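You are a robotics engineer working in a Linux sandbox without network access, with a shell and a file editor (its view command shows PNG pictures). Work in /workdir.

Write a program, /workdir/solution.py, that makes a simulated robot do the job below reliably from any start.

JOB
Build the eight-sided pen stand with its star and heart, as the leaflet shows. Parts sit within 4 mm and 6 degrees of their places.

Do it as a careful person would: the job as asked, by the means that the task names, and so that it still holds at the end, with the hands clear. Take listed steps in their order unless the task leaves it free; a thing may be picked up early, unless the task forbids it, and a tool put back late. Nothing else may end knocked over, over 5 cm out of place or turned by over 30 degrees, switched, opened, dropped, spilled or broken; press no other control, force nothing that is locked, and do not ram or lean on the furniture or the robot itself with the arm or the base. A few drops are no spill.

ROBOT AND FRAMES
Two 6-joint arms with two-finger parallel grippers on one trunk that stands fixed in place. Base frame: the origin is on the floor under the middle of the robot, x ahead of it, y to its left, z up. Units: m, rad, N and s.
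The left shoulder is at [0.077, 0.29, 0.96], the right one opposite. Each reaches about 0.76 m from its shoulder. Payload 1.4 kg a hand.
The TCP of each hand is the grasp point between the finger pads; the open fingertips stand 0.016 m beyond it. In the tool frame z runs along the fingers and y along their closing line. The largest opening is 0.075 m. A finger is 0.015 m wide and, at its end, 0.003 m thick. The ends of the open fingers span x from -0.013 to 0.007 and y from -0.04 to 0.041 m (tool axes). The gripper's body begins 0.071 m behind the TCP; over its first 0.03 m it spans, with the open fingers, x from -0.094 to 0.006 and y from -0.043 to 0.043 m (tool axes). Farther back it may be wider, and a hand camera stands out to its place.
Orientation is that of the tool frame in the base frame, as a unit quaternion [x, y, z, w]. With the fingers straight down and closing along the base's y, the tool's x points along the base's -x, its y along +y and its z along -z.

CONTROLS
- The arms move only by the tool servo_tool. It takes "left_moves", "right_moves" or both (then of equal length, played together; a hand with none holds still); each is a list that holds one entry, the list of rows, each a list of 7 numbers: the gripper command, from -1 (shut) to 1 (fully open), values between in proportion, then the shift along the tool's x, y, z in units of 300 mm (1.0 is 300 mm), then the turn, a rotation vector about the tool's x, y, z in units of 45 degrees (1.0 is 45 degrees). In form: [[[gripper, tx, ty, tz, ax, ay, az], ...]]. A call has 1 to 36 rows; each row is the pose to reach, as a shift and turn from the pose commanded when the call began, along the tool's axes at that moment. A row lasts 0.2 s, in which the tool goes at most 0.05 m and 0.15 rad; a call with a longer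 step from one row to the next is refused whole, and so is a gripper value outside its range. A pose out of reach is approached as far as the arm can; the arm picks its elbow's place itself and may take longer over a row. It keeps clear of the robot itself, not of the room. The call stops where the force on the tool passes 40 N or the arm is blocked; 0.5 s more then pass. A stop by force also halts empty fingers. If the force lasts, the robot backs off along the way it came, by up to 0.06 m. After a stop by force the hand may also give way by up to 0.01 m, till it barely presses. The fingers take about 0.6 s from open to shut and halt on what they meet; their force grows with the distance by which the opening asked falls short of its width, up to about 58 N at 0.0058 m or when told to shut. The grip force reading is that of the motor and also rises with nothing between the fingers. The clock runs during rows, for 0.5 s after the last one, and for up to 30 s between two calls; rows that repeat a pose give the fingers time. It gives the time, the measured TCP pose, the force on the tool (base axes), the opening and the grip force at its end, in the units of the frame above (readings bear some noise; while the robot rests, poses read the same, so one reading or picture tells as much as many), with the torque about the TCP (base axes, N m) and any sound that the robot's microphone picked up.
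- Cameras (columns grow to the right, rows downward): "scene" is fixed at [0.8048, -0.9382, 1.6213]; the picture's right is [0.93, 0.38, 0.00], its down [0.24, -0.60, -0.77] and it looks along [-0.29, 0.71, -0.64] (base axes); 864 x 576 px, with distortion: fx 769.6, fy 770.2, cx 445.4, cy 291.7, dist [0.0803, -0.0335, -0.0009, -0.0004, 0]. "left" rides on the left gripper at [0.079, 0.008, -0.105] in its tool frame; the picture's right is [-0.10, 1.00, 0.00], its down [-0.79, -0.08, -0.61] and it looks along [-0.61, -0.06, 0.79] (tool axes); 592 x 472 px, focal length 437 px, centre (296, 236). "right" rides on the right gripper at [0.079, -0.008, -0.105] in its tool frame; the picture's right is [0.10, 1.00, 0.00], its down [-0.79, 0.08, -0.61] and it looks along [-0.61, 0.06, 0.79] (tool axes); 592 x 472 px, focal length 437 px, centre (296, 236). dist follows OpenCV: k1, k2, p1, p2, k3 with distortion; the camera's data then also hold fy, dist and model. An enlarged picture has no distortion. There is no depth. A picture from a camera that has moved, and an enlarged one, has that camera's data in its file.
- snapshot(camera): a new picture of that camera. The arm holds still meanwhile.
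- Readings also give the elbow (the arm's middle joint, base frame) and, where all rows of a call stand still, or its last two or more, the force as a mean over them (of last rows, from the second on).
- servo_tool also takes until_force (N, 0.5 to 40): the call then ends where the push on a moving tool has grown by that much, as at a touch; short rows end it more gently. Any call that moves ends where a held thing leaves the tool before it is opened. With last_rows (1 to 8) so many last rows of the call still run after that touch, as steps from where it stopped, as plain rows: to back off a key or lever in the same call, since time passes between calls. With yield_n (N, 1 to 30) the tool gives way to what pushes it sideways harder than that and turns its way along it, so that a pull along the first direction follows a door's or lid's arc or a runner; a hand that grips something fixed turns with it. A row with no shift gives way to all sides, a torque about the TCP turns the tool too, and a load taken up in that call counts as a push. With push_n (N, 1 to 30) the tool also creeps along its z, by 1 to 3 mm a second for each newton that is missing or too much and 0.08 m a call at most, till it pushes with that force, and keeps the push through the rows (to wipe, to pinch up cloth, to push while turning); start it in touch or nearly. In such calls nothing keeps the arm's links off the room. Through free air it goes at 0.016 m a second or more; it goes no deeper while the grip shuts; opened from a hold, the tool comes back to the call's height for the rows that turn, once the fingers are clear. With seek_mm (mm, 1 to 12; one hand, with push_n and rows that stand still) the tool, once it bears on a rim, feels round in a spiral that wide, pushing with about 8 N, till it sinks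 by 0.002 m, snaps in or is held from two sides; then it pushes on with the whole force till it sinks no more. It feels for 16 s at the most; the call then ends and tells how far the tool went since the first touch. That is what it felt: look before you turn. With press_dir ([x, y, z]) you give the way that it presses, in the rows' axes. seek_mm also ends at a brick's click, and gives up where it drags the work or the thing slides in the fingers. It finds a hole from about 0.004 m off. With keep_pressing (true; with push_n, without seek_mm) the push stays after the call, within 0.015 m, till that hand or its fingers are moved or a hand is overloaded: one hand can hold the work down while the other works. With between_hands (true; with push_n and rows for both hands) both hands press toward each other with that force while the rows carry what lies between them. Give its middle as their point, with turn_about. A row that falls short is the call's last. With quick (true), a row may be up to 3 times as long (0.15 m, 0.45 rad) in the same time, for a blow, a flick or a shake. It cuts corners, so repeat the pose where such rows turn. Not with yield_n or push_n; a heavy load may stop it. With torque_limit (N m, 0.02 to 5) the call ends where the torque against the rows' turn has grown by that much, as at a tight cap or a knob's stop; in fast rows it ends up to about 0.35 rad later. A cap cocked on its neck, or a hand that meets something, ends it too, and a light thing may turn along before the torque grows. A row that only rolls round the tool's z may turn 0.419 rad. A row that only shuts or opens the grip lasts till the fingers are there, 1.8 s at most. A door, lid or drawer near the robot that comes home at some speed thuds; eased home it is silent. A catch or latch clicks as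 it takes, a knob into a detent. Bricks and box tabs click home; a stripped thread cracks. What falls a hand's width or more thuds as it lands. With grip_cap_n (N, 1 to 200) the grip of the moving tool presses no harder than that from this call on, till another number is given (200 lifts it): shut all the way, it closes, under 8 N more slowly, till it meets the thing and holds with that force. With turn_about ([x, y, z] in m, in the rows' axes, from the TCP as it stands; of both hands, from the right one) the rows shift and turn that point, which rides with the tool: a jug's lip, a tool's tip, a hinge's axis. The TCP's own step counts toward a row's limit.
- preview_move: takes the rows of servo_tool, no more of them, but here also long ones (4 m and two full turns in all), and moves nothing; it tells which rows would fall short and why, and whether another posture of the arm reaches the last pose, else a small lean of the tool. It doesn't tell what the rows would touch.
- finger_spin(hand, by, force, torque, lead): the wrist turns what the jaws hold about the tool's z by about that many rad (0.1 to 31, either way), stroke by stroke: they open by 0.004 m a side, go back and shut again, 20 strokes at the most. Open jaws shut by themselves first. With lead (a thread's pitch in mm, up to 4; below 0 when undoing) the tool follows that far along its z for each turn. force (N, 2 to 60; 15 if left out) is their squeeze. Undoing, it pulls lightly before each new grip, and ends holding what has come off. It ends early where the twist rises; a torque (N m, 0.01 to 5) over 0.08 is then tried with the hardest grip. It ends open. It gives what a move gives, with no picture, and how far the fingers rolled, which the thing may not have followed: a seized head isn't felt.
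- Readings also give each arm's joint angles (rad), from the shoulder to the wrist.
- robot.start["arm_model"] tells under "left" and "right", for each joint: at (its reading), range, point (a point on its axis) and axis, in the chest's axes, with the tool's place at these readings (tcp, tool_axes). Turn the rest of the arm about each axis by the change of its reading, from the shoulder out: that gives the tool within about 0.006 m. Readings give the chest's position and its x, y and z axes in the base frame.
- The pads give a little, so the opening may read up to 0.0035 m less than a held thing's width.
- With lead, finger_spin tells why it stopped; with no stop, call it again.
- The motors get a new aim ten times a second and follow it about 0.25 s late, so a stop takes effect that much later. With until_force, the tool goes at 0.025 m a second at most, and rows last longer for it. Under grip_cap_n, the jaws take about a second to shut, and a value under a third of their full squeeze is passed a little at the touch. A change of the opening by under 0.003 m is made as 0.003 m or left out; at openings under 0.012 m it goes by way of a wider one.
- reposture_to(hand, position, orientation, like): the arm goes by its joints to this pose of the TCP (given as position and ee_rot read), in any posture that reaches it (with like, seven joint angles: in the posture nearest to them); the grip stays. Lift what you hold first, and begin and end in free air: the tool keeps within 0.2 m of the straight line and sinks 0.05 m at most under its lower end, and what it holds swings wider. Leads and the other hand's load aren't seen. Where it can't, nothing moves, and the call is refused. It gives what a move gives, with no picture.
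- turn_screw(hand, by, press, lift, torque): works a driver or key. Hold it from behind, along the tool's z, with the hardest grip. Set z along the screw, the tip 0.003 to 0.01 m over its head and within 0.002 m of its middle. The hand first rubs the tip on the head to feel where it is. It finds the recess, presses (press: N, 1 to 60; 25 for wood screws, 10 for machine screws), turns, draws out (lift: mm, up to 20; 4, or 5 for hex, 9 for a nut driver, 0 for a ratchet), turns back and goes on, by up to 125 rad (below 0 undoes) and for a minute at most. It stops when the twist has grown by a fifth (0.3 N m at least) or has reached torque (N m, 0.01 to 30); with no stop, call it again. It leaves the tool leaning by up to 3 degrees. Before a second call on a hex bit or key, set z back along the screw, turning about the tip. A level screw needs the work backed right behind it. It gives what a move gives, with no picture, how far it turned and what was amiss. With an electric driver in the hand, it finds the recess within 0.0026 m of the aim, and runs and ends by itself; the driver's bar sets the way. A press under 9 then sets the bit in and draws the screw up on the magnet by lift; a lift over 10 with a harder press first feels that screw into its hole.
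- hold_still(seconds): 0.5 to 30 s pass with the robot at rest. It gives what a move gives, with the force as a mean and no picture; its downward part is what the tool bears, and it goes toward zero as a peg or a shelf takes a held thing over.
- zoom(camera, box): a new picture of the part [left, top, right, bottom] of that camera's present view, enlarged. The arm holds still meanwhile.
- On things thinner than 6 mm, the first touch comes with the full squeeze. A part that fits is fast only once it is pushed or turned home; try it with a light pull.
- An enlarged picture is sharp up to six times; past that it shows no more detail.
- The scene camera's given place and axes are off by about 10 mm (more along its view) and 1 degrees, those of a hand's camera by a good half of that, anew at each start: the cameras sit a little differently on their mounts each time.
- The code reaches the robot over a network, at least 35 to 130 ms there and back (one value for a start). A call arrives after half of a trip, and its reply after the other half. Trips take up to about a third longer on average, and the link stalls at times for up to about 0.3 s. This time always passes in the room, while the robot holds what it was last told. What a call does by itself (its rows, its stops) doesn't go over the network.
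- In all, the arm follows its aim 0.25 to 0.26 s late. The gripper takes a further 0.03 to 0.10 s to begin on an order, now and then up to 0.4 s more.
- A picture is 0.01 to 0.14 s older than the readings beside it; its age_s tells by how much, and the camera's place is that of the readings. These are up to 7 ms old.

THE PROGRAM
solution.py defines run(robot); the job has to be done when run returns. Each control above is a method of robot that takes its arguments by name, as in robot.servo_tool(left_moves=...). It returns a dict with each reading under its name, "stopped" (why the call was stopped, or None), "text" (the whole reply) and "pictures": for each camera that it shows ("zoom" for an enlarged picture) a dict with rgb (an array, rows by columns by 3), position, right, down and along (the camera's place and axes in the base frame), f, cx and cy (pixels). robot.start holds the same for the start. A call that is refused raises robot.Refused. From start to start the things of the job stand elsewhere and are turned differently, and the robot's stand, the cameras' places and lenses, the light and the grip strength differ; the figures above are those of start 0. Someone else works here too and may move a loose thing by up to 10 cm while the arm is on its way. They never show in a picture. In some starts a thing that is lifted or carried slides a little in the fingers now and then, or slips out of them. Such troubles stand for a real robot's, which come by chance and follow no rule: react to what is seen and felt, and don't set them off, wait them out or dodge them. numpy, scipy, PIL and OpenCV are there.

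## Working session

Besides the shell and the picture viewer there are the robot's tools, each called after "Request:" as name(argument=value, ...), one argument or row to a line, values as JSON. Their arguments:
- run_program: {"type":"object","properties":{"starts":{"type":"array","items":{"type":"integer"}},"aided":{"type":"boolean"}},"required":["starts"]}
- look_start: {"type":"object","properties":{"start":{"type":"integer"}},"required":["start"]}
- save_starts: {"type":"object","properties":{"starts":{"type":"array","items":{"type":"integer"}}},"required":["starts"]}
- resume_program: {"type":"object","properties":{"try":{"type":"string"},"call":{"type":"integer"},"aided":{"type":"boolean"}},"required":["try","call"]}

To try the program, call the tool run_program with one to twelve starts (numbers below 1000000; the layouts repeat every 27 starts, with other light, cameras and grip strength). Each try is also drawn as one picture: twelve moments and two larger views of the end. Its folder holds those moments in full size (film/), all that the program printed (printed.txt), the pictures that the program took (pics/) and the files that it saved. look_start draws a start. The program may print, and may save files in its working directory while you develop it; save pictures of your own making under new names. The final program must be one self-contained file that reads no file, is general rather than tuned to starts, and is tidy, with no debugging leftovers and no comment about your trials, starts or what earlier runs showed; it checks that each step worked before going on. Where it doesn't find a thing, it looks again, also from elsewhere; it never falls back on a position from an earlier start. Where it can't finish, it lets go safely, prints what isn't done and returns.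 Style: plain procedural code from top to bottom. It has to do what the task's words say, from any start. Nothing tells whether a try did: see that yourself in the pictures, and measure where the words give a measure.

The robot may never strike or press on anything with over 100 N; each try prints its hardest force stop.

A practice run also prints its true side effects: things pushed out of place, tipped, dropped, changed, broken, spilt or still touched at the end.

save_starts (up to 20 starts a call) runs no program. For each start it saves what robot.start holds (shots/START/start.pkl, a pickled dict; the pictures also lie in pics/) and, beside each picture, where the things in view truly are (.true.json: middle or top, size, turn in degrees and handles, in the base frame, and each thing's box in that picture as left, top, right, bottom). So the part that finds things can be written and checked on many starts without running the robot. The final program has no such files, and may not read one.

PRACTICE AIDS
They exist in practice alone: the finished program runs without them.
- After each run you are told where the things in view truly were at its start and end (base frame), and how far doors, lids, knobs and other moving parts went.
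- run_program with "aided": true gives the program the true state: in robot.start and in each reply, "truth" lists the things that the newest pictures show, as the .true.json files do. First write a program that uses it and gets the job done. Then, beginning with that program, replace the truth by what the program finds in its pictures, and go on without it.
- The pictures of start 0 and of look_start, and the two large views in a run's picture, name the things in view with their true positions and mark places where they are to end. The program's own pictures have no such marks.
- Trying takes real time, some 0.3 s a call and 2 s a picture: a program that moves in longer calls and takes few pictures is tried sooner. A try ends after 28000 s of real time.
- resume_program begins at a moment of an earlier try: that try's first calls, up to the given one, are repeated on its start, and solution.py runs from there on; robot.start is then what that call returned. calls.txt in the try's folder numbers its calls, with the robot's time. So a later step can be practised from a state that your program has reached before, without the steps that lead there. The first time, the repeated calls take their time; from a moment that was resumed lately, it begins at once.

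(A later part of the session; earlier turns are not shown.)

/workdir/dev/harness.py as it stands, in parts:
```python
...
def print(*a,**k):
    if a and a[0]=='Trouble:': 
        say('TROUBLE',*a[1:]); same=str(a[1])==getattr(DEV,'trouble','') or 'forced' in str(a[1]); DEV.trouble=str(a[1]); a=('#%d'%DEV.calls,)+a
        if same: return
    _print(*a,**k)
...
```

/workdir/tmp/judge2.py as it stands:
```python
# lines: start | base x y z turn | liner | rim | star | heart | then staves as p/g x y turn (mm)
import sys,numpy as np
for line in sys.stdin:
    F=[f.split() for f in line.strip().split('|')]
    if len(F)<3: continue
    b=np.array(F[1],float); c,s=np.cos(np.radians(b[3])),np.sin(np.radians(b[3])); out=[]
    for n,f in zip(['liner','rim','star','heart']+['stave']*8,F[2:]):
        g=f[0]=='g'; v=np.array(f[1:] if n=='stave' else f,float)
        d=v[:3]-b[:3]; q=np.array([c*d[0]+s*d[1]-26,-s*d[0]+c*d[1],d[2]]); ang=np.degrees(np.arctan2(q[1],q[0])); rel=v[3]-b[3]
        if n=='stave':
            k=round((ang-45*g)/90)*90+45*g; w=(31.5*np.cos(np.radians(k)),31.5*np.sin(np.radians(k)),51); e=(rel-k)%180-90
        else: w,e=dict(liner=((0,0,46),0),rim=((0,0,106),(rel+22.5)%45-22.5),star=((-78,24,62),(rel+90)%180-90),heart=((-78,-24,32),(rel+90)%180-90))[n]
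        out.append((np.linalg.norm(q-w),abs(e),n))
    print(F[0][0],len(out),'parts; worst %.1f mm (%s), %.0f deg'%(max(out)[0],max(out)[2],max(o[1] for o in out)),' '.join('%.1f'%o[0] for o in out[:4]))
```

Request:
run_program(
  starts=[324,325,326,327,328,329,330,331,332,333,334,335],
)

```text
start 324: the program ran to its end; ended at 811 s after 513 calls; force stops 0; side effects: none; picture: runs/069_start324/film.png
truly, at the start (base frame, m): pen stand base middle [0.555, -0.056, 0.76], turned -142.0 degrees; card liner middle [0.673, -0.108, 0.776], turned -8.0 degrees; eight-sided rim middle [0.658, -0.268, 0.749], turned 27.0 degrees; card star middle [0.468, 0.087, 0.814], turned -58.0 degrees; card heart middle [0.498, 0.035, 0.784], turned -58.0 degrees; plain stave middle [0.309, -0.017, 0.803], turned -58.0 degrees; green stave middle [0.348, 0.008, 0.803], turned -58.0 degrees; plain stave middle [0.377, -0.038, 0.803], turned -58.0 degrees; green stave middle [0.338, -0.062, 0.803], turned -58.0 degrees; plain stave middle [0.416, -0.013, 0.803], turned -58.0 degrees; green stave middle [0.387, 0.033, 0.803], turned -58.0 degrees; plain stave middle [0.426, 0.057, 0.803], turned -58.0 degrees; green stave middle [0.455, 0.011, 0.803], turned -58.0 degrees; stave holder middle [0.399, 0.008, 0.75], turned -58.0 degrees; pen stand leaflet middle [0.712, 0.113, 0.873], turned -43.0 degrees
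truly, at the end (base frame, m): pen stand base middle [0.488, -0.101, 0.76], turned 8.0 degrees; card liner middle [0.513, -0.098, 0.806], turned -138.0 degrees; eight-sided rim middle [0.514, -0.098, 0.866], turned 54.0 degrees; card star middle [0.433, -0.085, 0.822], turned 8.0 degrees; card heart middle [0.44, -0.133, 0.792], turned 8.0 degrees; plain stave middle [0.543, -0.093, 0.811], turned -82.0 degrees; green stave middle [0.531, -0.074, 0.811], turned -37.0 degrees; plain stave middle [0.518, -0.129, 0.811], turned -172.0 degrees; green stave middle [0.537, -0.116, 0.811], turned -126.0 degrees; plain stave middle [0.509, -0.068, 0.811], turned -172.0 degrees; green stave middle [0.495, -0.123, 0.811], turned -37.0 degrees; plain stave middle [0.482, -0.102, 0.811], turned -82.0 degrees; green stave middle [0.488, -0.079, 0.811], turned -127.0 degrees; stave holder middle [0.398, 0.01, 0.75], turned -58.0 degrees
The pen stand is built.

start 325: the program ran to its end; ended at 838 s after 542 calls; force stops 0; side effects: none; picture: runs/069_start325/film.png
truly, at the start (base frame, m): pen stand base middle [0.602, 0.042, 0.76], turned 148.0 degrees; card liner middle [0.475, -0.044, 0.776], turned 60.0 degrees; eight-sided rim middle [0.642, -0.255, 0.749], turned 18.0 degrees; card star middle [0.462, 0.165, 0.814], turned -45.0 degrees; card heart middle [0.503, 0.121, 0.784], turned -45.0 degrees; plain stave middle [0.33, 0.029, 0.803], turned -45.0 degrees; green stave middle [0.363, 0.062, 0.803], turned -45.0 degrees; plain stave middle [0.401, 0.024, 0.803], turned -45.0 degrees; green stave middle [0.368, -0.009, 0.803], turned -45.0 degrees; plain stave middle [0.433, 0.056, 0.803], turned -45.0 degrees; green stave middle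 [0.395, 0.094, 0.803], turned -45.0 degrees; plain stave middle [0.428, 0.127, 0.803], turned -45.0 degrees; green stave middle [0.466, 0.089, 0.803], turned -45.0 degrees; stave holder middle [0.412, 0.073, 0.75], turned -45.0 degrees; pen stand leaflet middle [0.711, 0.202, 0.873], turned -45.0 degrees
truly, at the end (base frame, m): pen stand base middle [0.5, -0.035, 0.76], turned 15.0 degrees; card liner middle [0.525, -0.029, 0.806], turned -63.0 degrees; eight-sided rim middle [0.527, -0.029, 0.866], turned 16.0 degrees; card star middle [0.444, -0.023, 0.822], turned 15.0 degrees; card heart middle [0.457, -0.071, 0.792], turned 14.0 degrees; plain stave middle [0.555, -0.02, 0.811], turned -75.0 degrees; green stave middle [0.541, -0.002, 0.811], turned -30.0 degrees; plain stave middle [0.534, -0.058, 0.811], turned -165.0 degrees; green stave middle [0.552, -0.043, 0.811], turned -120.0 degrees; plain stave middle [0.518, 0.001, 0.811], turned -165.0 degrees; green stave middle [0.51, -0.056, 0.811], turned -30.0 degrees; plain stave middle [0.496, -0.036, 0.811], turned -75.0 degrees; green stave middle [0.499, -0.013, 0.811], turned -119.0 degrees; stave holder middle [0.411, 0.075, 0.75], turned -45.0 degrees
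The pen stand is built.

start 326: the program ran to its end; ended at 870 s after 532 calls; force stops 0; side effects: none; picture: runs/069_start326/film.png
truly, at the start (base frame, m): pen stand base middle [0.595, -0.016, 0.76], turned 151.0 degrees; card liner middle [0.517, -0.155, 0.776], turned 156.0 degrees; eight-sided rim middle [0.701, -0.173, 0.749], turned -37.0 degrees; card star middle [0.447, 0.199, 0.814], turned -34.0 degrees; card heart middle [0.496, 0.164, 0.784], turned -34.0 degrees; plain stave middle [0.344, 0.041, 0.803], turned -34.0 degrees; green stave middle [0.369, 0.079, 0.803], turned -34.0 degrees; plain stave middle [0.414, 0.048, 0.803], turned -34.0 degrees; green stave middle [0.388, 0.01, 0.803], turned -34.0 degrees; plain stave middle [0.44, 0.087, 0.803], turned -34.0 degrees; green stave middle [0.395, 0.117, 0.803], turned -34.0 degrees; plain stave middle [0.421, 0.155, 0.803], turned -34.0 degrees; green stave middle [0.466, 0.125, 0.803], turned -34.0 degrees; stave holder middle [0.416, 0.1, 0.75], turned -34.0 degrees; pen stand leaflet middle [0.707, 0.18, 0.873], turned -51.0 degrees
truly, at the end (base frame, m): pen stand base middle [0.511, -0.021, 0.76], turned 14.0 degrees; card liner middle [0.537, -0.016, 0.806], turned 41.0 degrees; eight-sided rim middle [0.538, -0.016, 0.866], turned -31.0 degrees; card star middle [0.455, -0.011, 0.822], turned 13.0 degrees; card heart middle [0.467, -0.057, 0.792], turned 14.0 degrees; plain stave middle [0.567, -0.007, 0.811], turned -76.0 degrees; green stave middle [0.553, 0.011, 0.811], turned -31.0 degrees; plain stave middle [0.544, -0.046, 0.811], turned -166.0 degrees; green stave middle [0.564, -0.032, 0.811], turned -121.0 degrees; plain stave middle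 [0.53, 0.014, 0.811], turned -166.0 degrees; green stave middle [0.52, -0.042, 0.811], turned -31.0 degrees; plain stave middle [0.506, -0.023, 0.811], turned -77.0 degrees; green stave middle [0.51, 0.001, 0.811], turned -121.0 degrees; stave holder middle [0.415, 0.1, 0.75], turned -34.0 degrees; pen stand leaflet middle [0.707, 0.18, 0.873], turned -51.0 degrees
The pen stand is built.

start 327: the program ran to its end; ended at 916 s after 563 calls; force stops 0; side effects: none; picture: runs/069_start327/film.png
truly, at the start (base frame, m): pen stand base middle [0.534, -0.013, 0.76], turned 27.0 degrees; card liner middle [0.685, -0.08, 0.776], turned 29.0 degrees; eight-sided rim middle [0.618, -0.198, 0.749], turned 109.0 degrees; card star middle [0.459, 0.18, 0.814], turned -44.0 degrees; card heart middle [0.501, 0.137, 0.784], turned -44.0 degrees; plain stave middle [0.33, 0.042, 0.803], turned -44.0 degrees; green stave middle [0.362, 0.075, 0.803], turned -44.0 degrees; plain stave middle [0.401, 0.038, 0.803], turned -44.0 degrees; green stave middle [0.369, 0.005, 0.803], turned -44.0 degrees; plain stave middle [0.432, 0.071, 0.803], turned -44.0 degrees; green stave middle [0.394, 0.109, 0.803], turned -44.0 degrees; plain stave middle [0.425, 0.142, 0.803], turned -44.0 degrees; green stave middle [0.464, 0.104, 0.803], turned -44.0 degrees; stave holder middle [0.411, 0.088, 0.75], turned -44.0 degrees
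truly, at the end (base frame, m): pen stand base middle [0.498, -0.027, 0.76], turned 14.0 degrees; card liner middle [0.523, -0.021, 0.806], turned 3.0 degrees; eight-sided rim middle [0.524, -0.019, 0.866], turned 104.0 degrees; card star middle [0.442, -0.016, 0.822], turned 14.0 degrees; card heart middle [0.454, -0.062, 0.792], turned 13.0 degrees; plain stave middle [0.531, -0.05, 0.811], turned -166.0 degrees; green stave middle [0.539, 0.005, 0.811], turned -31.0 degrees; plain stave middle [0.553, -0.013, 0.811], turned -75.0 degrees; green stave middle [0.549, -0.036, 0.811], turned -121.0 degrees; plain stave middle [0.494, -0.028, 0.811], turned -76.0 degrees; green stave middle [0.507, -0.047, 0.811], turned -31.0 degrees; plain stave middle [0.515, 0.011, 0.811], turned -166.0 degrees; green stave middle [0.497, -0.005, 0.811], turned -121.0 degrees; stave holder middle [0.41, 0.089, 0.75], turned -44.0 degrees
Trouble: the base is not where it was
The pen stand is built.

start 328: the program ran to its end; ended at 948 s after 582 calls; force stops 0; side effects: none; picture: runs/069_start328/film.png
truly, at the start (base frame, m): pen stand base middle [0.642, -0.039, 0.76], turned -132.0 degrees; card liner middle [0.778, -0.102, 0.776], turned -32.0 degrees; eight-sided rim middle [0.672, -0.201, 0.749], turned -4.0 degrees; card star middle [0.539, 0.214, 0.814], turned -45.0 degrees; card heart middle [0.58, 0.171, 0.784], turned -45.0 degrees; plain stave middle [0.408, 0.077, 0.803], turned -45.0 degrees; green stave middle [0.44, 0.11, 0.803], turned -45.0 degrees; plain stave middle [0.479, 0.072, 0.803], turned -45.0 degrees; green stave middle [0.447, 0.039, 0.803], turned -45.0 degrees; plain stave middle [0.511, 0.105, 0.803],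 turned -45.0 degrees; green stave middle [0.473, 0.143, 0.803], turned -45.0 degrees; plain stave middle [0.505, 0.176, 0.803], turned -45.0 degrees; green stave middle [0.543, 0.138, 0.803], turned -45.0 degrees; stave holder middle [0.49, 0.122, 0.75], turned -45.0 degrees
truly, at the end (base frame, m): pen stand base middle [0.551, -0.015, 0.76], turned 21.0 degrees; card liner middle [0.575, -0.007, 0.806], turned -149.0 degrees; eight-sided rim middle [0.576, -0.007, 0.866], turned 20.0 degrees; card star middle [0.494, -0.011, 0.822], turned 21.0 degrees; card heart middle [0.511, -0.057, 0.792], turned 21.0 degrees; plain stave middle [0.603, 0.004, 0.811], turned -69.0 degrees; green stave middle [0.588, 0.021, 0.811], turned -24.0 degrees; plain stave middle [0.587, -0.036, 0.811], turned -159.0 degrees; green stave middle [0.604, -0.02, 0.811], turned -114.0 degrees; plain stave middle [0.564, 0.022, 0.811], turned -160.0 degrees; green stave middle [0.563, -0.035, 0.811], turned -24.0 degrees; plain stave middle [0.546, -0.018, 0.811], turned -69.0 degrees; green stave middle [0.547, 0.006, 0.811], turned -115.0 degrees; stave holder middle [0.488, 0.124, 0.75], turned -45.0 degrees
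The pen stand is built.

start 329: the program ran to its end; ended at 952 s after 589 calls; force stops 0; side effects: none; picture: runs/069_start329/film.png
truly, at the start (base frame, m): pen stand base middle [0.626, -0.046, 0.76], turned -36.0 degrees; card liner middle [0.659, -0.221, 0.776], turned 112.0 degrees; eight-sided rim middle [0.532, -0.141, 0.749], turned -144.0 degrees; card star middle [0.505, 0.107, 0.814], turned -46.0 degrees; card heart middle [0.546, 0.062, 0.784], turned -46.0 degrees; plain stave middle [0.372, -0.028, 0.803], turned -46.0 degrees; green stave middle [0.405, 0.005, 0.803], turned -46.0 degrees; plain stave middle [0.443, -0.034, 0.803], turned -46.0 degrees; green stave middle [0.41, -0.066, 0.803], turned -46.0 degrees; plain stave middle [0.476, -0.002, 0.803], turned -46.0 degrees; green stave middle [0.438, 0.037, 0.803], turned -46.0 degrees; plain stave middle [0.471, 0.069, 0.803], turned -46.0 degrees; green stave middle [0.509, 0.03, 0.803], turned -46.0 degrees; stave holder middle [0.455, 0.016, 0.75], turned -46.0 degrees
truly, at the end (base frame, m): pen stand base middle [0.515, -0.123, 0.76], turned 8.0 degrees; card liner middle [0.54, -0.12, 0.806], turned 86.0 degrees; eight-sided rim middle [0.541, -0.119, 0.866], turned -172.0 degrees; card star middle [0.46, -0.107, 0.822], turned 7.0 degrees; card heart middle [0.467, -0.154, 0.792], turned 6.0 degrees; plain stave middle [0.545, -0.151, 0.811], turned -172.0 degrees; green stave middle [0.559, -0.096, 0.811], turned -37.0 degrees; plain stave middle [0.57, -0.116, 0.811], turned -82.0 degrees; green stave middle [0.565, -0.138, 0.811], turned -127.0 degrees; plain stave middle [0.509, -0.124, 0.811], turned -82.0 degrees; green stave middle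 [0.522, -0.145, 0.811], turned -37.0 degrees; plain stave middle [0.536, -0.088, 0.811], turned -172.0 degrees; green stave middle [0.515, -0.101, 0.811], turned -127.0 degrees; stave holder middle [0.452, 0.018, 0.75], turned -46.0 degrees
Trouble: the left arm was stopped: stopped in row 4 (left hand): the arm was blocked (hand on something outside); the commanded pose is now the measured one
The pen stand is built.

start 330: the program ran to its end; ended at 962 s after 604 calls; force stops 0; side effects: none; picture: runs/069_start330/film.png
truly, at the start (base frame, m): pen stand base middle [0.562, -0.216, 0.76], turned 131.0 degrees; card liner middle [0.61, -0.093, 0.776], turned -158.0 degrees; eight-sided rim middle [0.743, -0.221, 0.749], turned 50.0 degrees; card star middle [0.515, 0.139, 0.814], turned -47.0 degrees; card heart middle [0.555, 0.094, 0.784], turned -47.0 degrees; plain stave middle [0.38, 0.007, 0.803], turned -47.0 degrees; green stave middle [0.413, 0.038, 0.803], turned -47.0 degrees; plain stave middle [0.45, -0.001, 0.803], turned -47.0 degrees; green stave middle [0.417, -0.033, 0.803], turned -47.0 degrees; plain stave middle [0.484, 0.031, 0.803], turned -47.0 degrees; green stave middle [0.447, 0.07, 0.803], turned -47.0 degrees; plain stave middle [0.48, 0.101, 0.803], turned -47.0 degrees; green stave middle [0.517, 0.062, 0.803], turned -47.0 degrees; stave holder middle [0.463, 0.048, 0.75], turned -47.0 degrees
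truly, at the end (base frame, m): pen stand base middle [0.526, -0.092, 0.76], turned 11.0 degrees; card liner middle [0.551, -0.087, 0.806], turned 67.0 degrees; eight-sided rim middle [0.55, -0.086, 0.866], turned 57.0 degrees; card star middle [0.471, -0.079, 0.822], turned 10.0 degrees; card heart middle [0.48, -0.126, 0.792], turned 10.0 degrees; plain stave middle [0.581, -0.082, 0.811], turned -79.0 degrees; green stave middle [0.569, -0.062, 0.811], turned -34.0 degrees; plain stave middle [0.558, -0.118, 0.811], turned -169.0 degrees; green stave middle [0.577, -0.105, 0.811], turned -124.0 degrees; plain stave middle [0.546, -0.056, 0.811], turned -169.0 degrees; green stave middle [0.534, -0.114, 0.811], turned -34.0 degrees; plain stave middle [0.52, -0.093, 0.811], turned -79.0 degrees; green stave middle [0.525, -0.07, 0.811], turned -124.0 degrees; stave holder middle [0.462, 0.053, 0.75], turned -46.0 degrees
The pen stand is built.

start 331: the program ran to its end; ended at 821 s after 499 calls; force stops 0; side effects: none; picture: runs/069_start331/film.png
truly, at the start (base frame, m): pen stand base middle [0.517, -0.011, 0.76], turned -145.0 degrees; card liner middle [0.762, -0.132, 0.776], turned 11.0 degrees; eight-sided rim middle [0.626, -0.208, 0.749], turned 92.0 degrees; card star middle [0.456, 0.212, 0.814], turned -40.0 degrees; card heart middle [0.501, 0.173, 0.784], turned -40.0 degrees; plain stave middle [0.338, 0.065, 0.803], turned -40.0 degrees; green stave middle [0.367, 0.1, 0.803], turned -40.0 degrees; plain stave middle [0.408, 0.066, 0.803], turned -40.0 degrees; green stave middle [0.379, 0.03, 0.803], turned -40.0 degrees; plain stave middle [0.438, 0.101, 0.803], turned -40.0 degrees; green stave middle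 [0.396, 0.136, 0.803], turned -40.0 degrees; plain stave middle [0.425, 0.171, 0.803], turned -40.0 degrees; green stave middle [0.467, 0.137, 0.803], turned -40.0 degrees; stave holder middle [0.415, 0.116, 0.75], turned -40.0 degrees; pen stand leaflet middle [0.727, 0.164, 0.873], turned -48.0 degrees
truly, at the end (base frame, m): pen stand base middle [0.493, -0.019, 0.76], turned 8.0 degrees; card liner middle [0.518, -0.015, 0.806], turned -102.0 degrees; eight-sided rim middle [0.519, -0.015, 0.866], turned 143.0 degrees; card star middle [0.438, -0.005, 0.822], turned 8.0 degrees; card heart middle [0.444, -0.051, 0.792], turned 8.0 degrees; plain stave middle [0.549, -0.011, 0.811], turned -83.0 degrees; green stave middle [0.537, 0.009, 0.811], turned -38.0 degrees; plain stave middle [0.523, -0.046, 0.811], turned -173.0 degrees; green stave middle [0.543, -0.034, 0.811], turned -127.0 degrees; plain stave middle [0.514, 0.016, 0.811], turned -173.0 degrees; green stave middle [0.5, -0.04, 0.811], turned -38.0 degrees; plain stave middle [0.487, -0.02, 0.811], turned -82.0 degrees; green stave middle [0.493, 0.003, 0.811], turned -127.0 degrees; stave holder middle [0.414, 0.117, 0.75], turned -40.0 degrees; pen stand leaflet middle [0.727, 0.164, 0.873], turned -48.0 degrees
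The pen stand is built.

start 332: the program ran to its end; ended at 788 s after 511 calls; force stops 0; side effects: none; picture: runs/069_start332/film.png
truly, at the start (base frame, m): pen stand base middle [0.579, -0.061, 0.76], turned 48.0 degrees; card liner middle [0.737, -0.282, 0.776], turned -29.0 degrees; eight-sided rim middle [0.697, -0.127, 0.749], turned -52.0 degrees; card star middle [0.455, 0.109, 0.814], turned -44.0 degrees; card heart middle [0.497, 0.067, 0.784], turned -44.0 degrees; plain stave middle [0.326, -0.029, 0.803], turned -44.0 degrees; green stave middle [0.358, 0.004, 0.803], turned -44.0 degrees; plain stave middle [0.397, -0.033, 0.803], turned -44.0 degrees; green stave middle [0.365, -0.067, 0.803], turned -44.0 degrees; plain stave middle [0.429, 0.0, 0.803], turned -44.0 degrees; green stave middle [0.39, 0.037, 0.803], turned -44.0 degrees; plain stave middle [0.422, 0.07, 0.803], turned -44.0 degrees; green stave middle [0.461, 0.033, 0.803], turned -44.0 degrees; stave holder middle [0.408, 0.017, 0.75], turned -44.0 degrees; pen stand leaflet middle [0.743, 0.07, 0.873], turned -49.0 degrees
truly, at the end (base frame, m): pen stand base middle [0.5, -0.101, 0.76], turned 8.0 degrees; card liner middle [0.525, -0.097, 0.806], turned -48.0 degrees; eight-sided rim middle [0.525, -0.097, 0.866], turned -83.0 degrees; card star middle [0.445, -0.081, 0.822], turned 8.0 degrees; card heart middle [0.452, -0.132, 0.792], turned 7.0 degrees; plain stave middle [0.529, -0.127, 0.811], turned -172.0 degrees; green stave middle [0.545, -0.073, 0.811], turned -37.0 degrees; plain stave middle [0.555, -0.094, 0.811], turned -82.0 degrees; green stave middle [0.549, -0.116, 0.811], turned -127.0 degrees; plain stave middle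 [0.494, -0.102, 0.811], turned -82.0 degrees; green stave middle [0.507, -0.123, 0.811], turned -37.0 degrees; plain stave middle [0.521, -0.066, 0.811], turned -172.0 degrees; green stave middle [0.5, -0.079, 0.811], turned -127.0 degrees; stave holder middle [0.406, 0.018, 0.75], turned -44.0 degrees
The pen stand is built.

start 333: the program ran to its end; ended at 919 s after 600 calls; force stops 0; side effects: none; picture: runs/069_start333/film.png
truly, at the start (base frame, m): pen stand base middle [0.637, 0.027, 0.76], turned 40.0 degrees; card liner middle [0.511, -0.076, 0.776], turned 21.0 degrees; eight-sided rim middle [0.734, -0.084, 0.749], turned 47.0 degrees; card star middle [0.525, 0.209, 0.814], turned -37.0 degrees; card heart middle [0.571, 0.172, 0.784], turned -37.0 degrees; plain stave middle [0.414, 0.056, 0.803], turned -37.0 degrees; green stave middle [0.441, 0.093, 0.803], turned -37.0 degrees; plain stave middle [0.484, 0.061, 0.803], turned -37.0 degrees; green stave middle [0.457, 0.024, 0.803], turned -37.0 degrees; plain stave middle [0.512, 0.097, 0.803], turned -37.0 degrees; green stave middle [0.469, 0.13, 0.803], turned -37.0 degrees; plain stave middle [0.496, 0.167, 0.803], turned -37.0 degrees; green stave middle [0.54, 0.134, 0.803], turned -37.0 degrees; stave holder middle [0.489, 0.111, 0.75], turned -37.0 degrees
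truly, at the end (base frame, m): pen stand base middle [0.571, -0.014, 0.76], turned 17.0 degrees; card liner middle [0.596, -0.006, 0.806], turned -17.0 degrees; eight-sided rim middle [0.597, -0.005, 0.866], turned 62.0 degrees; card star middle [0.515, -0.007, 0.822], turned 17.0 degrees; card heart middle [0.529, -0.052, 0.792], turned 17.0 degrees; plain stave middle [0.605, -0.035, 0.811], turned -163.0 degrees; green stave middle [0.61, 0.02, 0.811], turned -28.0 degrees; plain stave middle [0.625, 0.003, 0.811], turned -73.0 degrees; green stave middle [0.623, -0.02, 0.811], turned -118.0 degrees; plain stave middle [0.567, -0.016, 0.811], turned -73.0 degrees; green stave middle [0.582, -0.034, 0.811], turned -28.0 degrees; plain stave middle [0.586, 0.024, 0.811], turned -163.0 degrees; green stave middle [0.568, 0.008, 0.811], turned -118.0 degrees; stave holder middle [0.488, 0.112, 0.75], turned -37.0 degrees
The pen stand is built.

start 334: the program ran to its end; ended at 877 s after 545 calls; force stops 0; side effects: none; picture: runs/069_start334/film.png
truly, at the start (base frame, m): pen stand base middle [0.603, 0.008, 0.76], turned 174.0 degrees; card liner middle [0.493, -0.129, 0.776], turned -15.0 degrees; eight-sided rim middle [0.661, -0.198, 0.749], turned 102.0 degrees; card star middle [0.515, 0.225, 0.814], turned -45.0 degrees; card heart middle [0.556, 0.181, 0.784], turned -45.0 degrees; plain stave middle [0.384, 0.089, 0.803], turned -45.0 degrees; green stave middle [0.416, 0.121, 0.803], turned -45.0 degrees; plain stave middle [0.454, 0.083, 0.803], turned -45.0 degrees; green stave middle [0.422, 0.051, 0.803], turned -45.0 degrees; plain stave middle [0.487, 0.116, 0.803], turned -45.0 degrees; green stave middle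 [0.449, 0.154, 0.803], turned -45.0 degrees; plain stave middle [0.481, 0.186, 0.803], turned -45.0 degrees; green stave middle [0.519, 0.148, 0.803], turned -45.0 degrees; stave holder middle [0.466, 0.133, 0.75], turned -45.0 degrees
truly, at the end (base frame, m): pen stand base middle [0.523, -0.005, 0.76], turned 17.0 degrees; card liner middle [0.547, 0.002, 0.806], turned -145.0 degrees; eight-sided rim middle [0.548, 0.002, 0.866], turned 106.0 degrees; card star middle [0.466, 0.003, 0.822], turned 16.0 degrees; card heart middle [0.48, -0.043, 0.792], turned 16.0 degrees; plain stave middle [0.577, 0.01, 0.811], turned -73.0 degrees; green stave middle [0.562, 0.029, 0.811], turned -28.0 degrees; plain stave middle [0.557, -0.028, 0.811], turned -163.0 degrees; green stave middle [0.574, -0.013, 0.811], turned -118.0 degrees; plain stave middle [0.539, 0.032, 0.811], turned -163.0 degrees; green stave middle [0.533, -0.026, 0.811], turned -27.0 degrees; plain stave middle [0.517, -0.007, 0.811], turned -73.0 degrees; green stave middle [0.52, 0.017, 0.811], turned -118.0 degrees; stave holder middle [0.463, 0.134, 0.75], turned -45.0 degrees
The pen stand is built.

start 335: the program ran to its end; ended at 990 s after 624 calls; force stops 0; side effects: none; picture: runs/069_start335/film.png
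truly, at the start (base frame, m): pen stand base middle [0.605, -0.089, 0.76], turned -48.0 degrees; card liner middle [0.557, -0.192, 0.776], turned -28.0 degrees; eight-sided rim middle [0.685, -0.311, 0.749], turned 63.0 degrees; card star middle [0.5, 0.095, 0.814], turned -43.0 degrees; card heart middle [0.542, 0.053, 0.784], turned -43.0 degrees; plain stave middle [0.373, -0.046, 0.803], turned -43.0 degrees; green stave middle [0.405, -0.012, 0.803], turned -43.0 degrees; plain stave middle [0.444, -0.049, 0.803], turned -43.0 degrees; green stave middle [0.413, -0.083, 0.803], turned -43.0 degrees; plain stave middle [0.475, -0.015, 0.803], turned -43.0 degrees; green stave middle [0.436, 0.022, 0.803], turned -43.0 degrees; plain stave middle [0.467, 0.055, 0.803], turned -43.0 degrees; green stave middle [0.507, 0.019, 0.803], turned -43.0 degrees; stave holder middle [0.454, 0.001, 0.75], turned -43.0 degrees; pen stand leaflet middle [0.737, 0.078, 0.873], turned -49.0 degrees
truly, at the end (base frame, m): pen stand base middle [0.527, -0.12, 0.76], turned 4.0 degrees; card liner middle [0.553, -0.117, 0.806], turned -74.0 degrees; eight-sided rim middle [0.552, -0.116, 0.866], turned 48.0 degrees; card star middle [0.474, -0.102, 0.822], turned 4.0 degrees; card heart middle [0.477, -0.148, 0.792], turned 4.0 degrees; plain stave middle [0.556, -0.148, 0.811], turned -176.0 degrees; green stave middle [0.574, -0.094, 0.811], turned -41.0 degrees; plain stave middle [0.584, -0.116, 0.811], turned -86.0 degrees; green stave middle [0.576, -0.138, 0.811], turned -131.0 degrees; plain stave middle [0.523, -0.12, 0.811], turned -86.0 degrees; green stave middle [0.533, -0.141, 0.811], turned -41.0 degrees; plain stave middle [0.551, -0.087, 0.811], turned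 -176.0 degrees; green stave middle [0.529, -0.096, 0.811], turned -131.0 degrees; stave holder middle [0.448, 0.005, 0.75], turned -44.0 degrees
Trouble: the liner is not where it was
The pen stand is built.
```

```bash
cd /workdir && python3 tmp/judge2.py <<'EOF'
324|488 -101 760 8|513 -98 806 -138|514 -98 866 54|433 -85 822 8|440 -133 792 8|p 543 -93 811 -82|g 531 -74 811 -37|p 518 -129 811 -172|g 537 -116 811 -126|p 509 -68 811 -172|g 495 -123 811 -37|p 482 -102 811 -82|g 488 -79 811 -127
325|500 -35 760 15|525 -29 806 -63|527 -29 866 16|444 -23 822 15|457 -71 792 14|p 555 -20 811 -75|g 541 -2 811 -30|p 534 -58 811 -165|g 552 -43 811 -120|p 518 1 811 -165|g 510 -56 811 -30|p 496 -36 811 -75|g 499 -13 811 -119
326|511 -21 760 14|537 -16 806 41|538 -16 866 -31|455 -11 822 13|467 -57 792 14|p 567 -7 811 -76|g 553 11 811 -31|p 544 -46 811 -166|g 564 -32 811 -121|p 530 14 811 -166|g 520 -42 811 -31|p 506 -23 811 -77|g 510 1 811 -121
327|498 -27 760 14|523 -21 806 3|524 -19 866 104|442 -16 822 14|454 -62 792 13|p 531 -50 811 -166|g 539 5 811 -31|p 553 -13 811 -75|g 549 -36 811 -121|p 494 -28 811 -76|g 507 -47 811 -31|p 515 11 811 -166|g 497 -5 811 -121
328|551 -15 760 21|575 -7 806 -149|576 -7 866 20|494 -11 822 21|511 -57 792 21|p 603 4 811 -69|g 588 21 811 -24|p 587 -36 811 -159|g 604 -20 811 -114|p 564 22 811 -160|g 563 -35 811 -24|p 546 -18 811 -69|g 547 6 811 -115
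329|515 -123 760 8|540 -120 806 86|541 -119 866 -172|460 -107 822 7|467 -154 792 6|p 545 -151 811 -172|g 559 -96 811 -37|p 570 -116 811 -82|g 565 -138 811 -127|p 509 -124 811 -82|g 522 -145 811 -37|p 536 -88 811 -172|g 515 -101 811 -127
330|526 -92 760 11|551 -87 806 67|550 -86 866 57|471 -79 822 10|480 -126 792 10|p 581 -82 811 -79|g 569 -62 811 -34|p 558 -118 811 -169|g 577 -105 811 -124|p 546 -56 811 -169|g 534 -114 811 -34|p 520 -93 811 -79|g 525 -70 811 -124
331|493 -19 760 8|518 -15 806 -102|519 -15 866 143|438 -5 822 8|444 -51 792 8|p 549 -11 811 -83|g 537 9 811 -38|p 523 -46 811 -173|g 543 -34 811 -127|p 514 16 811 -173|g 500 -40 811 -38|p 487 -20 811 -82|g 493 3 811 -127
332|500 -101 760 8|525 -97 806 -48|525 -97 866 -83|445 -81 822 8|452 -132 792 7|p 529 -127 811 -172|g 545 -73 811 -37|p 555 -94 811 -82|g 549 -116 811 -127|p 494 -102 811 -82|g 507 -123 811 -37|p 521 -66 811 -172|g 500 -79 811 -127
333|571 -14 760 17|596 -6 806 -17|597 -5 866 62|515 -7 822 17|529 -52 792 17|p 605 -35 811 -163|g 610 20 811 -28|p 625 3 811 -73|g 623 -20 811 -118|p 567 -16 811 -73|g 582 -34 811 -28|p 586 24 811 -163|g 568 8 811 -118
334|523 -5 760 17|547 2 806 -145|548 2 866 106|466 3 822 16|480 -43 792 16|p 577 10 811 -73|g 562 29 811 -28|p 557 -28 811 -163|g 574 -13 811 -118|p 539 32 811 -163|g 533 -26 811 -27|p 517 -7 811 -73|g 520 17 811 -118
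335|527 -120 760 4|553 -117 806 -74|552 -116 866 48|474 -102 822 4|477 -148 792 4|p 556 -148 811 -176|g 574 -94 811 -41|p 584 -116 811 -86|g 576 -138 811 -131|p 523 -120 811 -86|g 533 -141 811 -41|p 551 -87 811 -176|g 529 -96 811 -131
EOF
grep -v "s servo_tool$\|s zoom$" runs/069_start329/calls.txt | head; cat runs/069_start329/printed.txt; ls runs/069_start329/film
```

```text
324 12 parts; worst 2.5 mm (stave), 1 deg 1.0 0.7 0.6 1.0
325 12 parts; worst 2.3 mm (star), 1 deg 0.7 2.0 2.3 1.2
326 12 parts; worst 2.3 mm (stave), 1 deg 1.5 2.2 0.8 0.7
327 12 parts; worst 1.9 mm (rim), 1 deg 0.4 1.9 0.4 1.1
328 12 parts; worst 2.3 mm (stave), 1 deg 1.3 1.5 0.3 1.0
329 12 parts; worst 2.2 mm (stave), 2 deg 1.0 0.5 0.6 0.2
330 12 parts; worst 1.8 mm (rim), 1 deg 0.5 1.8 0.9 0.7
331 12 parts; worst 2.5 mm (star), 1 deg 0.8 0.5 2.5 1.3
332 12 parts; worst 3.5 mm (star), 1 deg 0.8 0.8 3.5 0.2
333 12 parts; worst 1.8 mm (rim), 0 deg 0.4 1.8 1.1 0.7
334 12 parts; worst 2.1 mm (stave), 1 deg 1.1 0.6 0.4 0.3
335 12 parts; worst 2.4 mm (rim), 1 deg 1.2 2.4 2.4 0.5
Trouble: the left arm was stopped: stopped in row 4 (left hand): the arm was blocked (hand on something outside); the commanded pose is now the measured one
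The pen stand is built.
00_0s.png
01_49s.png
02_73s.png
03_116s.png
04_178s.png
05_220s.png
06_307s.png
07_383s.png
08_532s.png
09_741s.png
10_825s.png
11_952s.png
```

View /workdir/runs/069_start329/film.png

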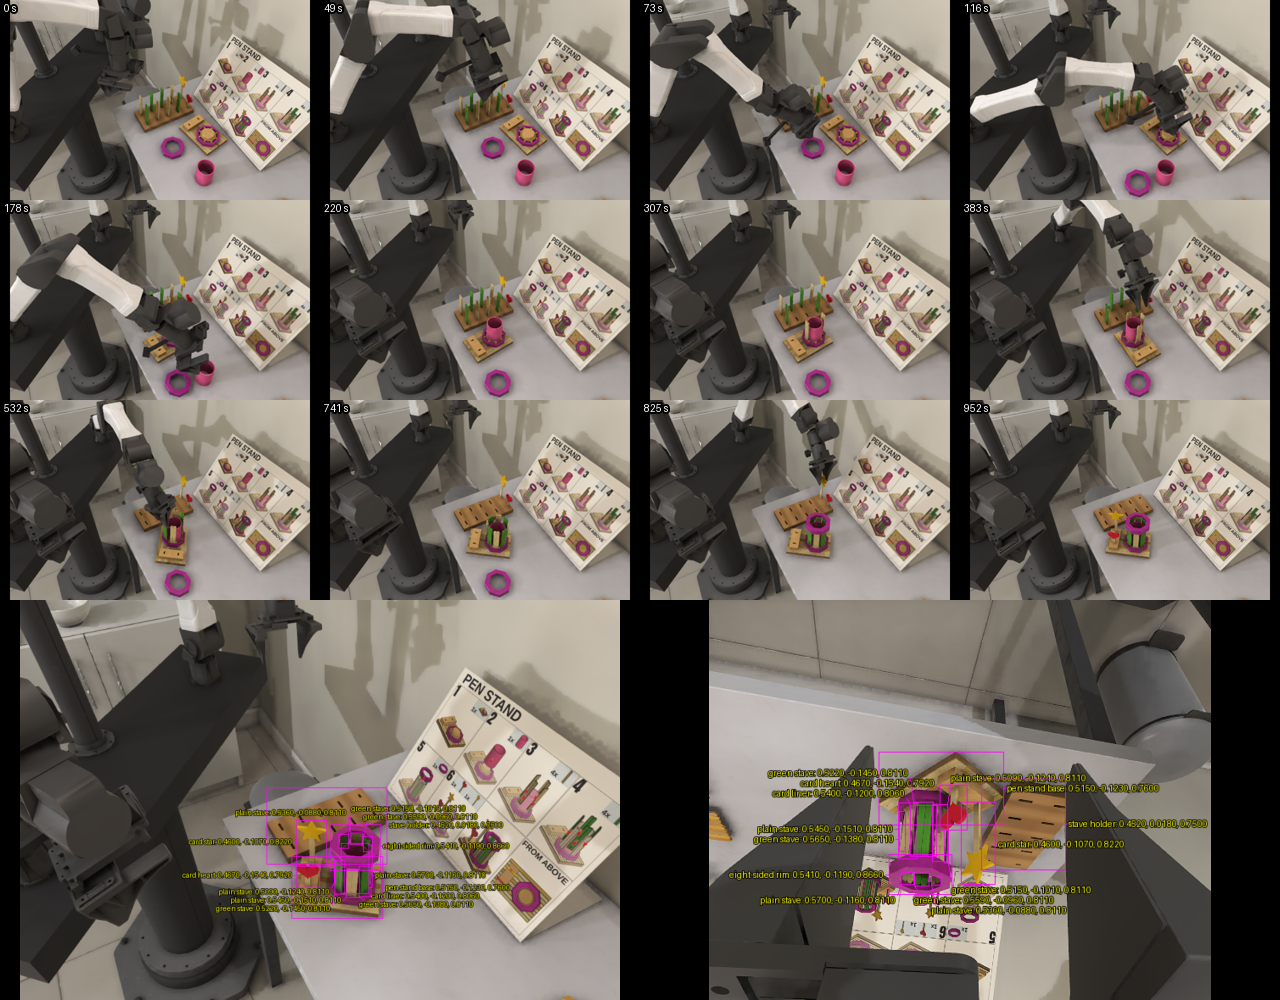

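```bash
cd /workdir && cmp solution.py final_v5.py && echo same && wc -l solution.py && python3 -c "import ast;ast.parse(open('solution.py').read());print('ok')" && grep -n -E "open\(|truth|pickle|imwrite|\.save\(|start [0-9]" solution.py | head; cat tmp/judge2.py
```

```text
same
1965 solution.py
ok
# lines: start | base x y z turn | liner | rim | star | heart | then staves as p/g x y turn (mm)
import sys,numpy as np
for line in sys.stdin:
    F=[f.split() for f in line.strip().split('|')]
    if len(F)<3: continue
    b=np.array(F[1],float); c,s=np.cos(np.radians(b[3])),np.sin(np.radians(b[3])); out=[]
    for n,f in zip(['liner','rim','star','heart']+['stave']*8,F[2:]):
        g=f[0]=='g'; v=np.array(f[1:] if n=='stave' else f,float)
        d=v[:3]-b[:3]; q=np.array([c*d[0]+s*d[1]-26,-s*d[0]+c*d[1],d[2]]); ang=np.degrees(np.arctan2(q[1],q[0])); rel=v[3]-b[3]
        if n=='stave':
            k=round((ang-45*g)/90)*90+45*g; w=(31.5*np.cos(np.radians(k)),31.5*np.sin(np.radians(k)),51); e=(rel-k)%180-90
        else: w,e=dict(liner=((0,0,46),0),rim=((0,0,106),(rel+22.5)%45-22.5),star=((-78,24,62),(rel+90)%180-90),heart=((-78,-24,32),(rel+90)%180-90))[n]
        out.append((np.linalg.norm(q-w),abs(e),n))
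    print(F[0][0],len(out),'parts; worst %.1f mm (%s), %.0f deg'%(max(out)[0],max(out)[2],max(o[1] for o in out)),' '.join('%.1f'%o[0] for o in out[:4]))
```

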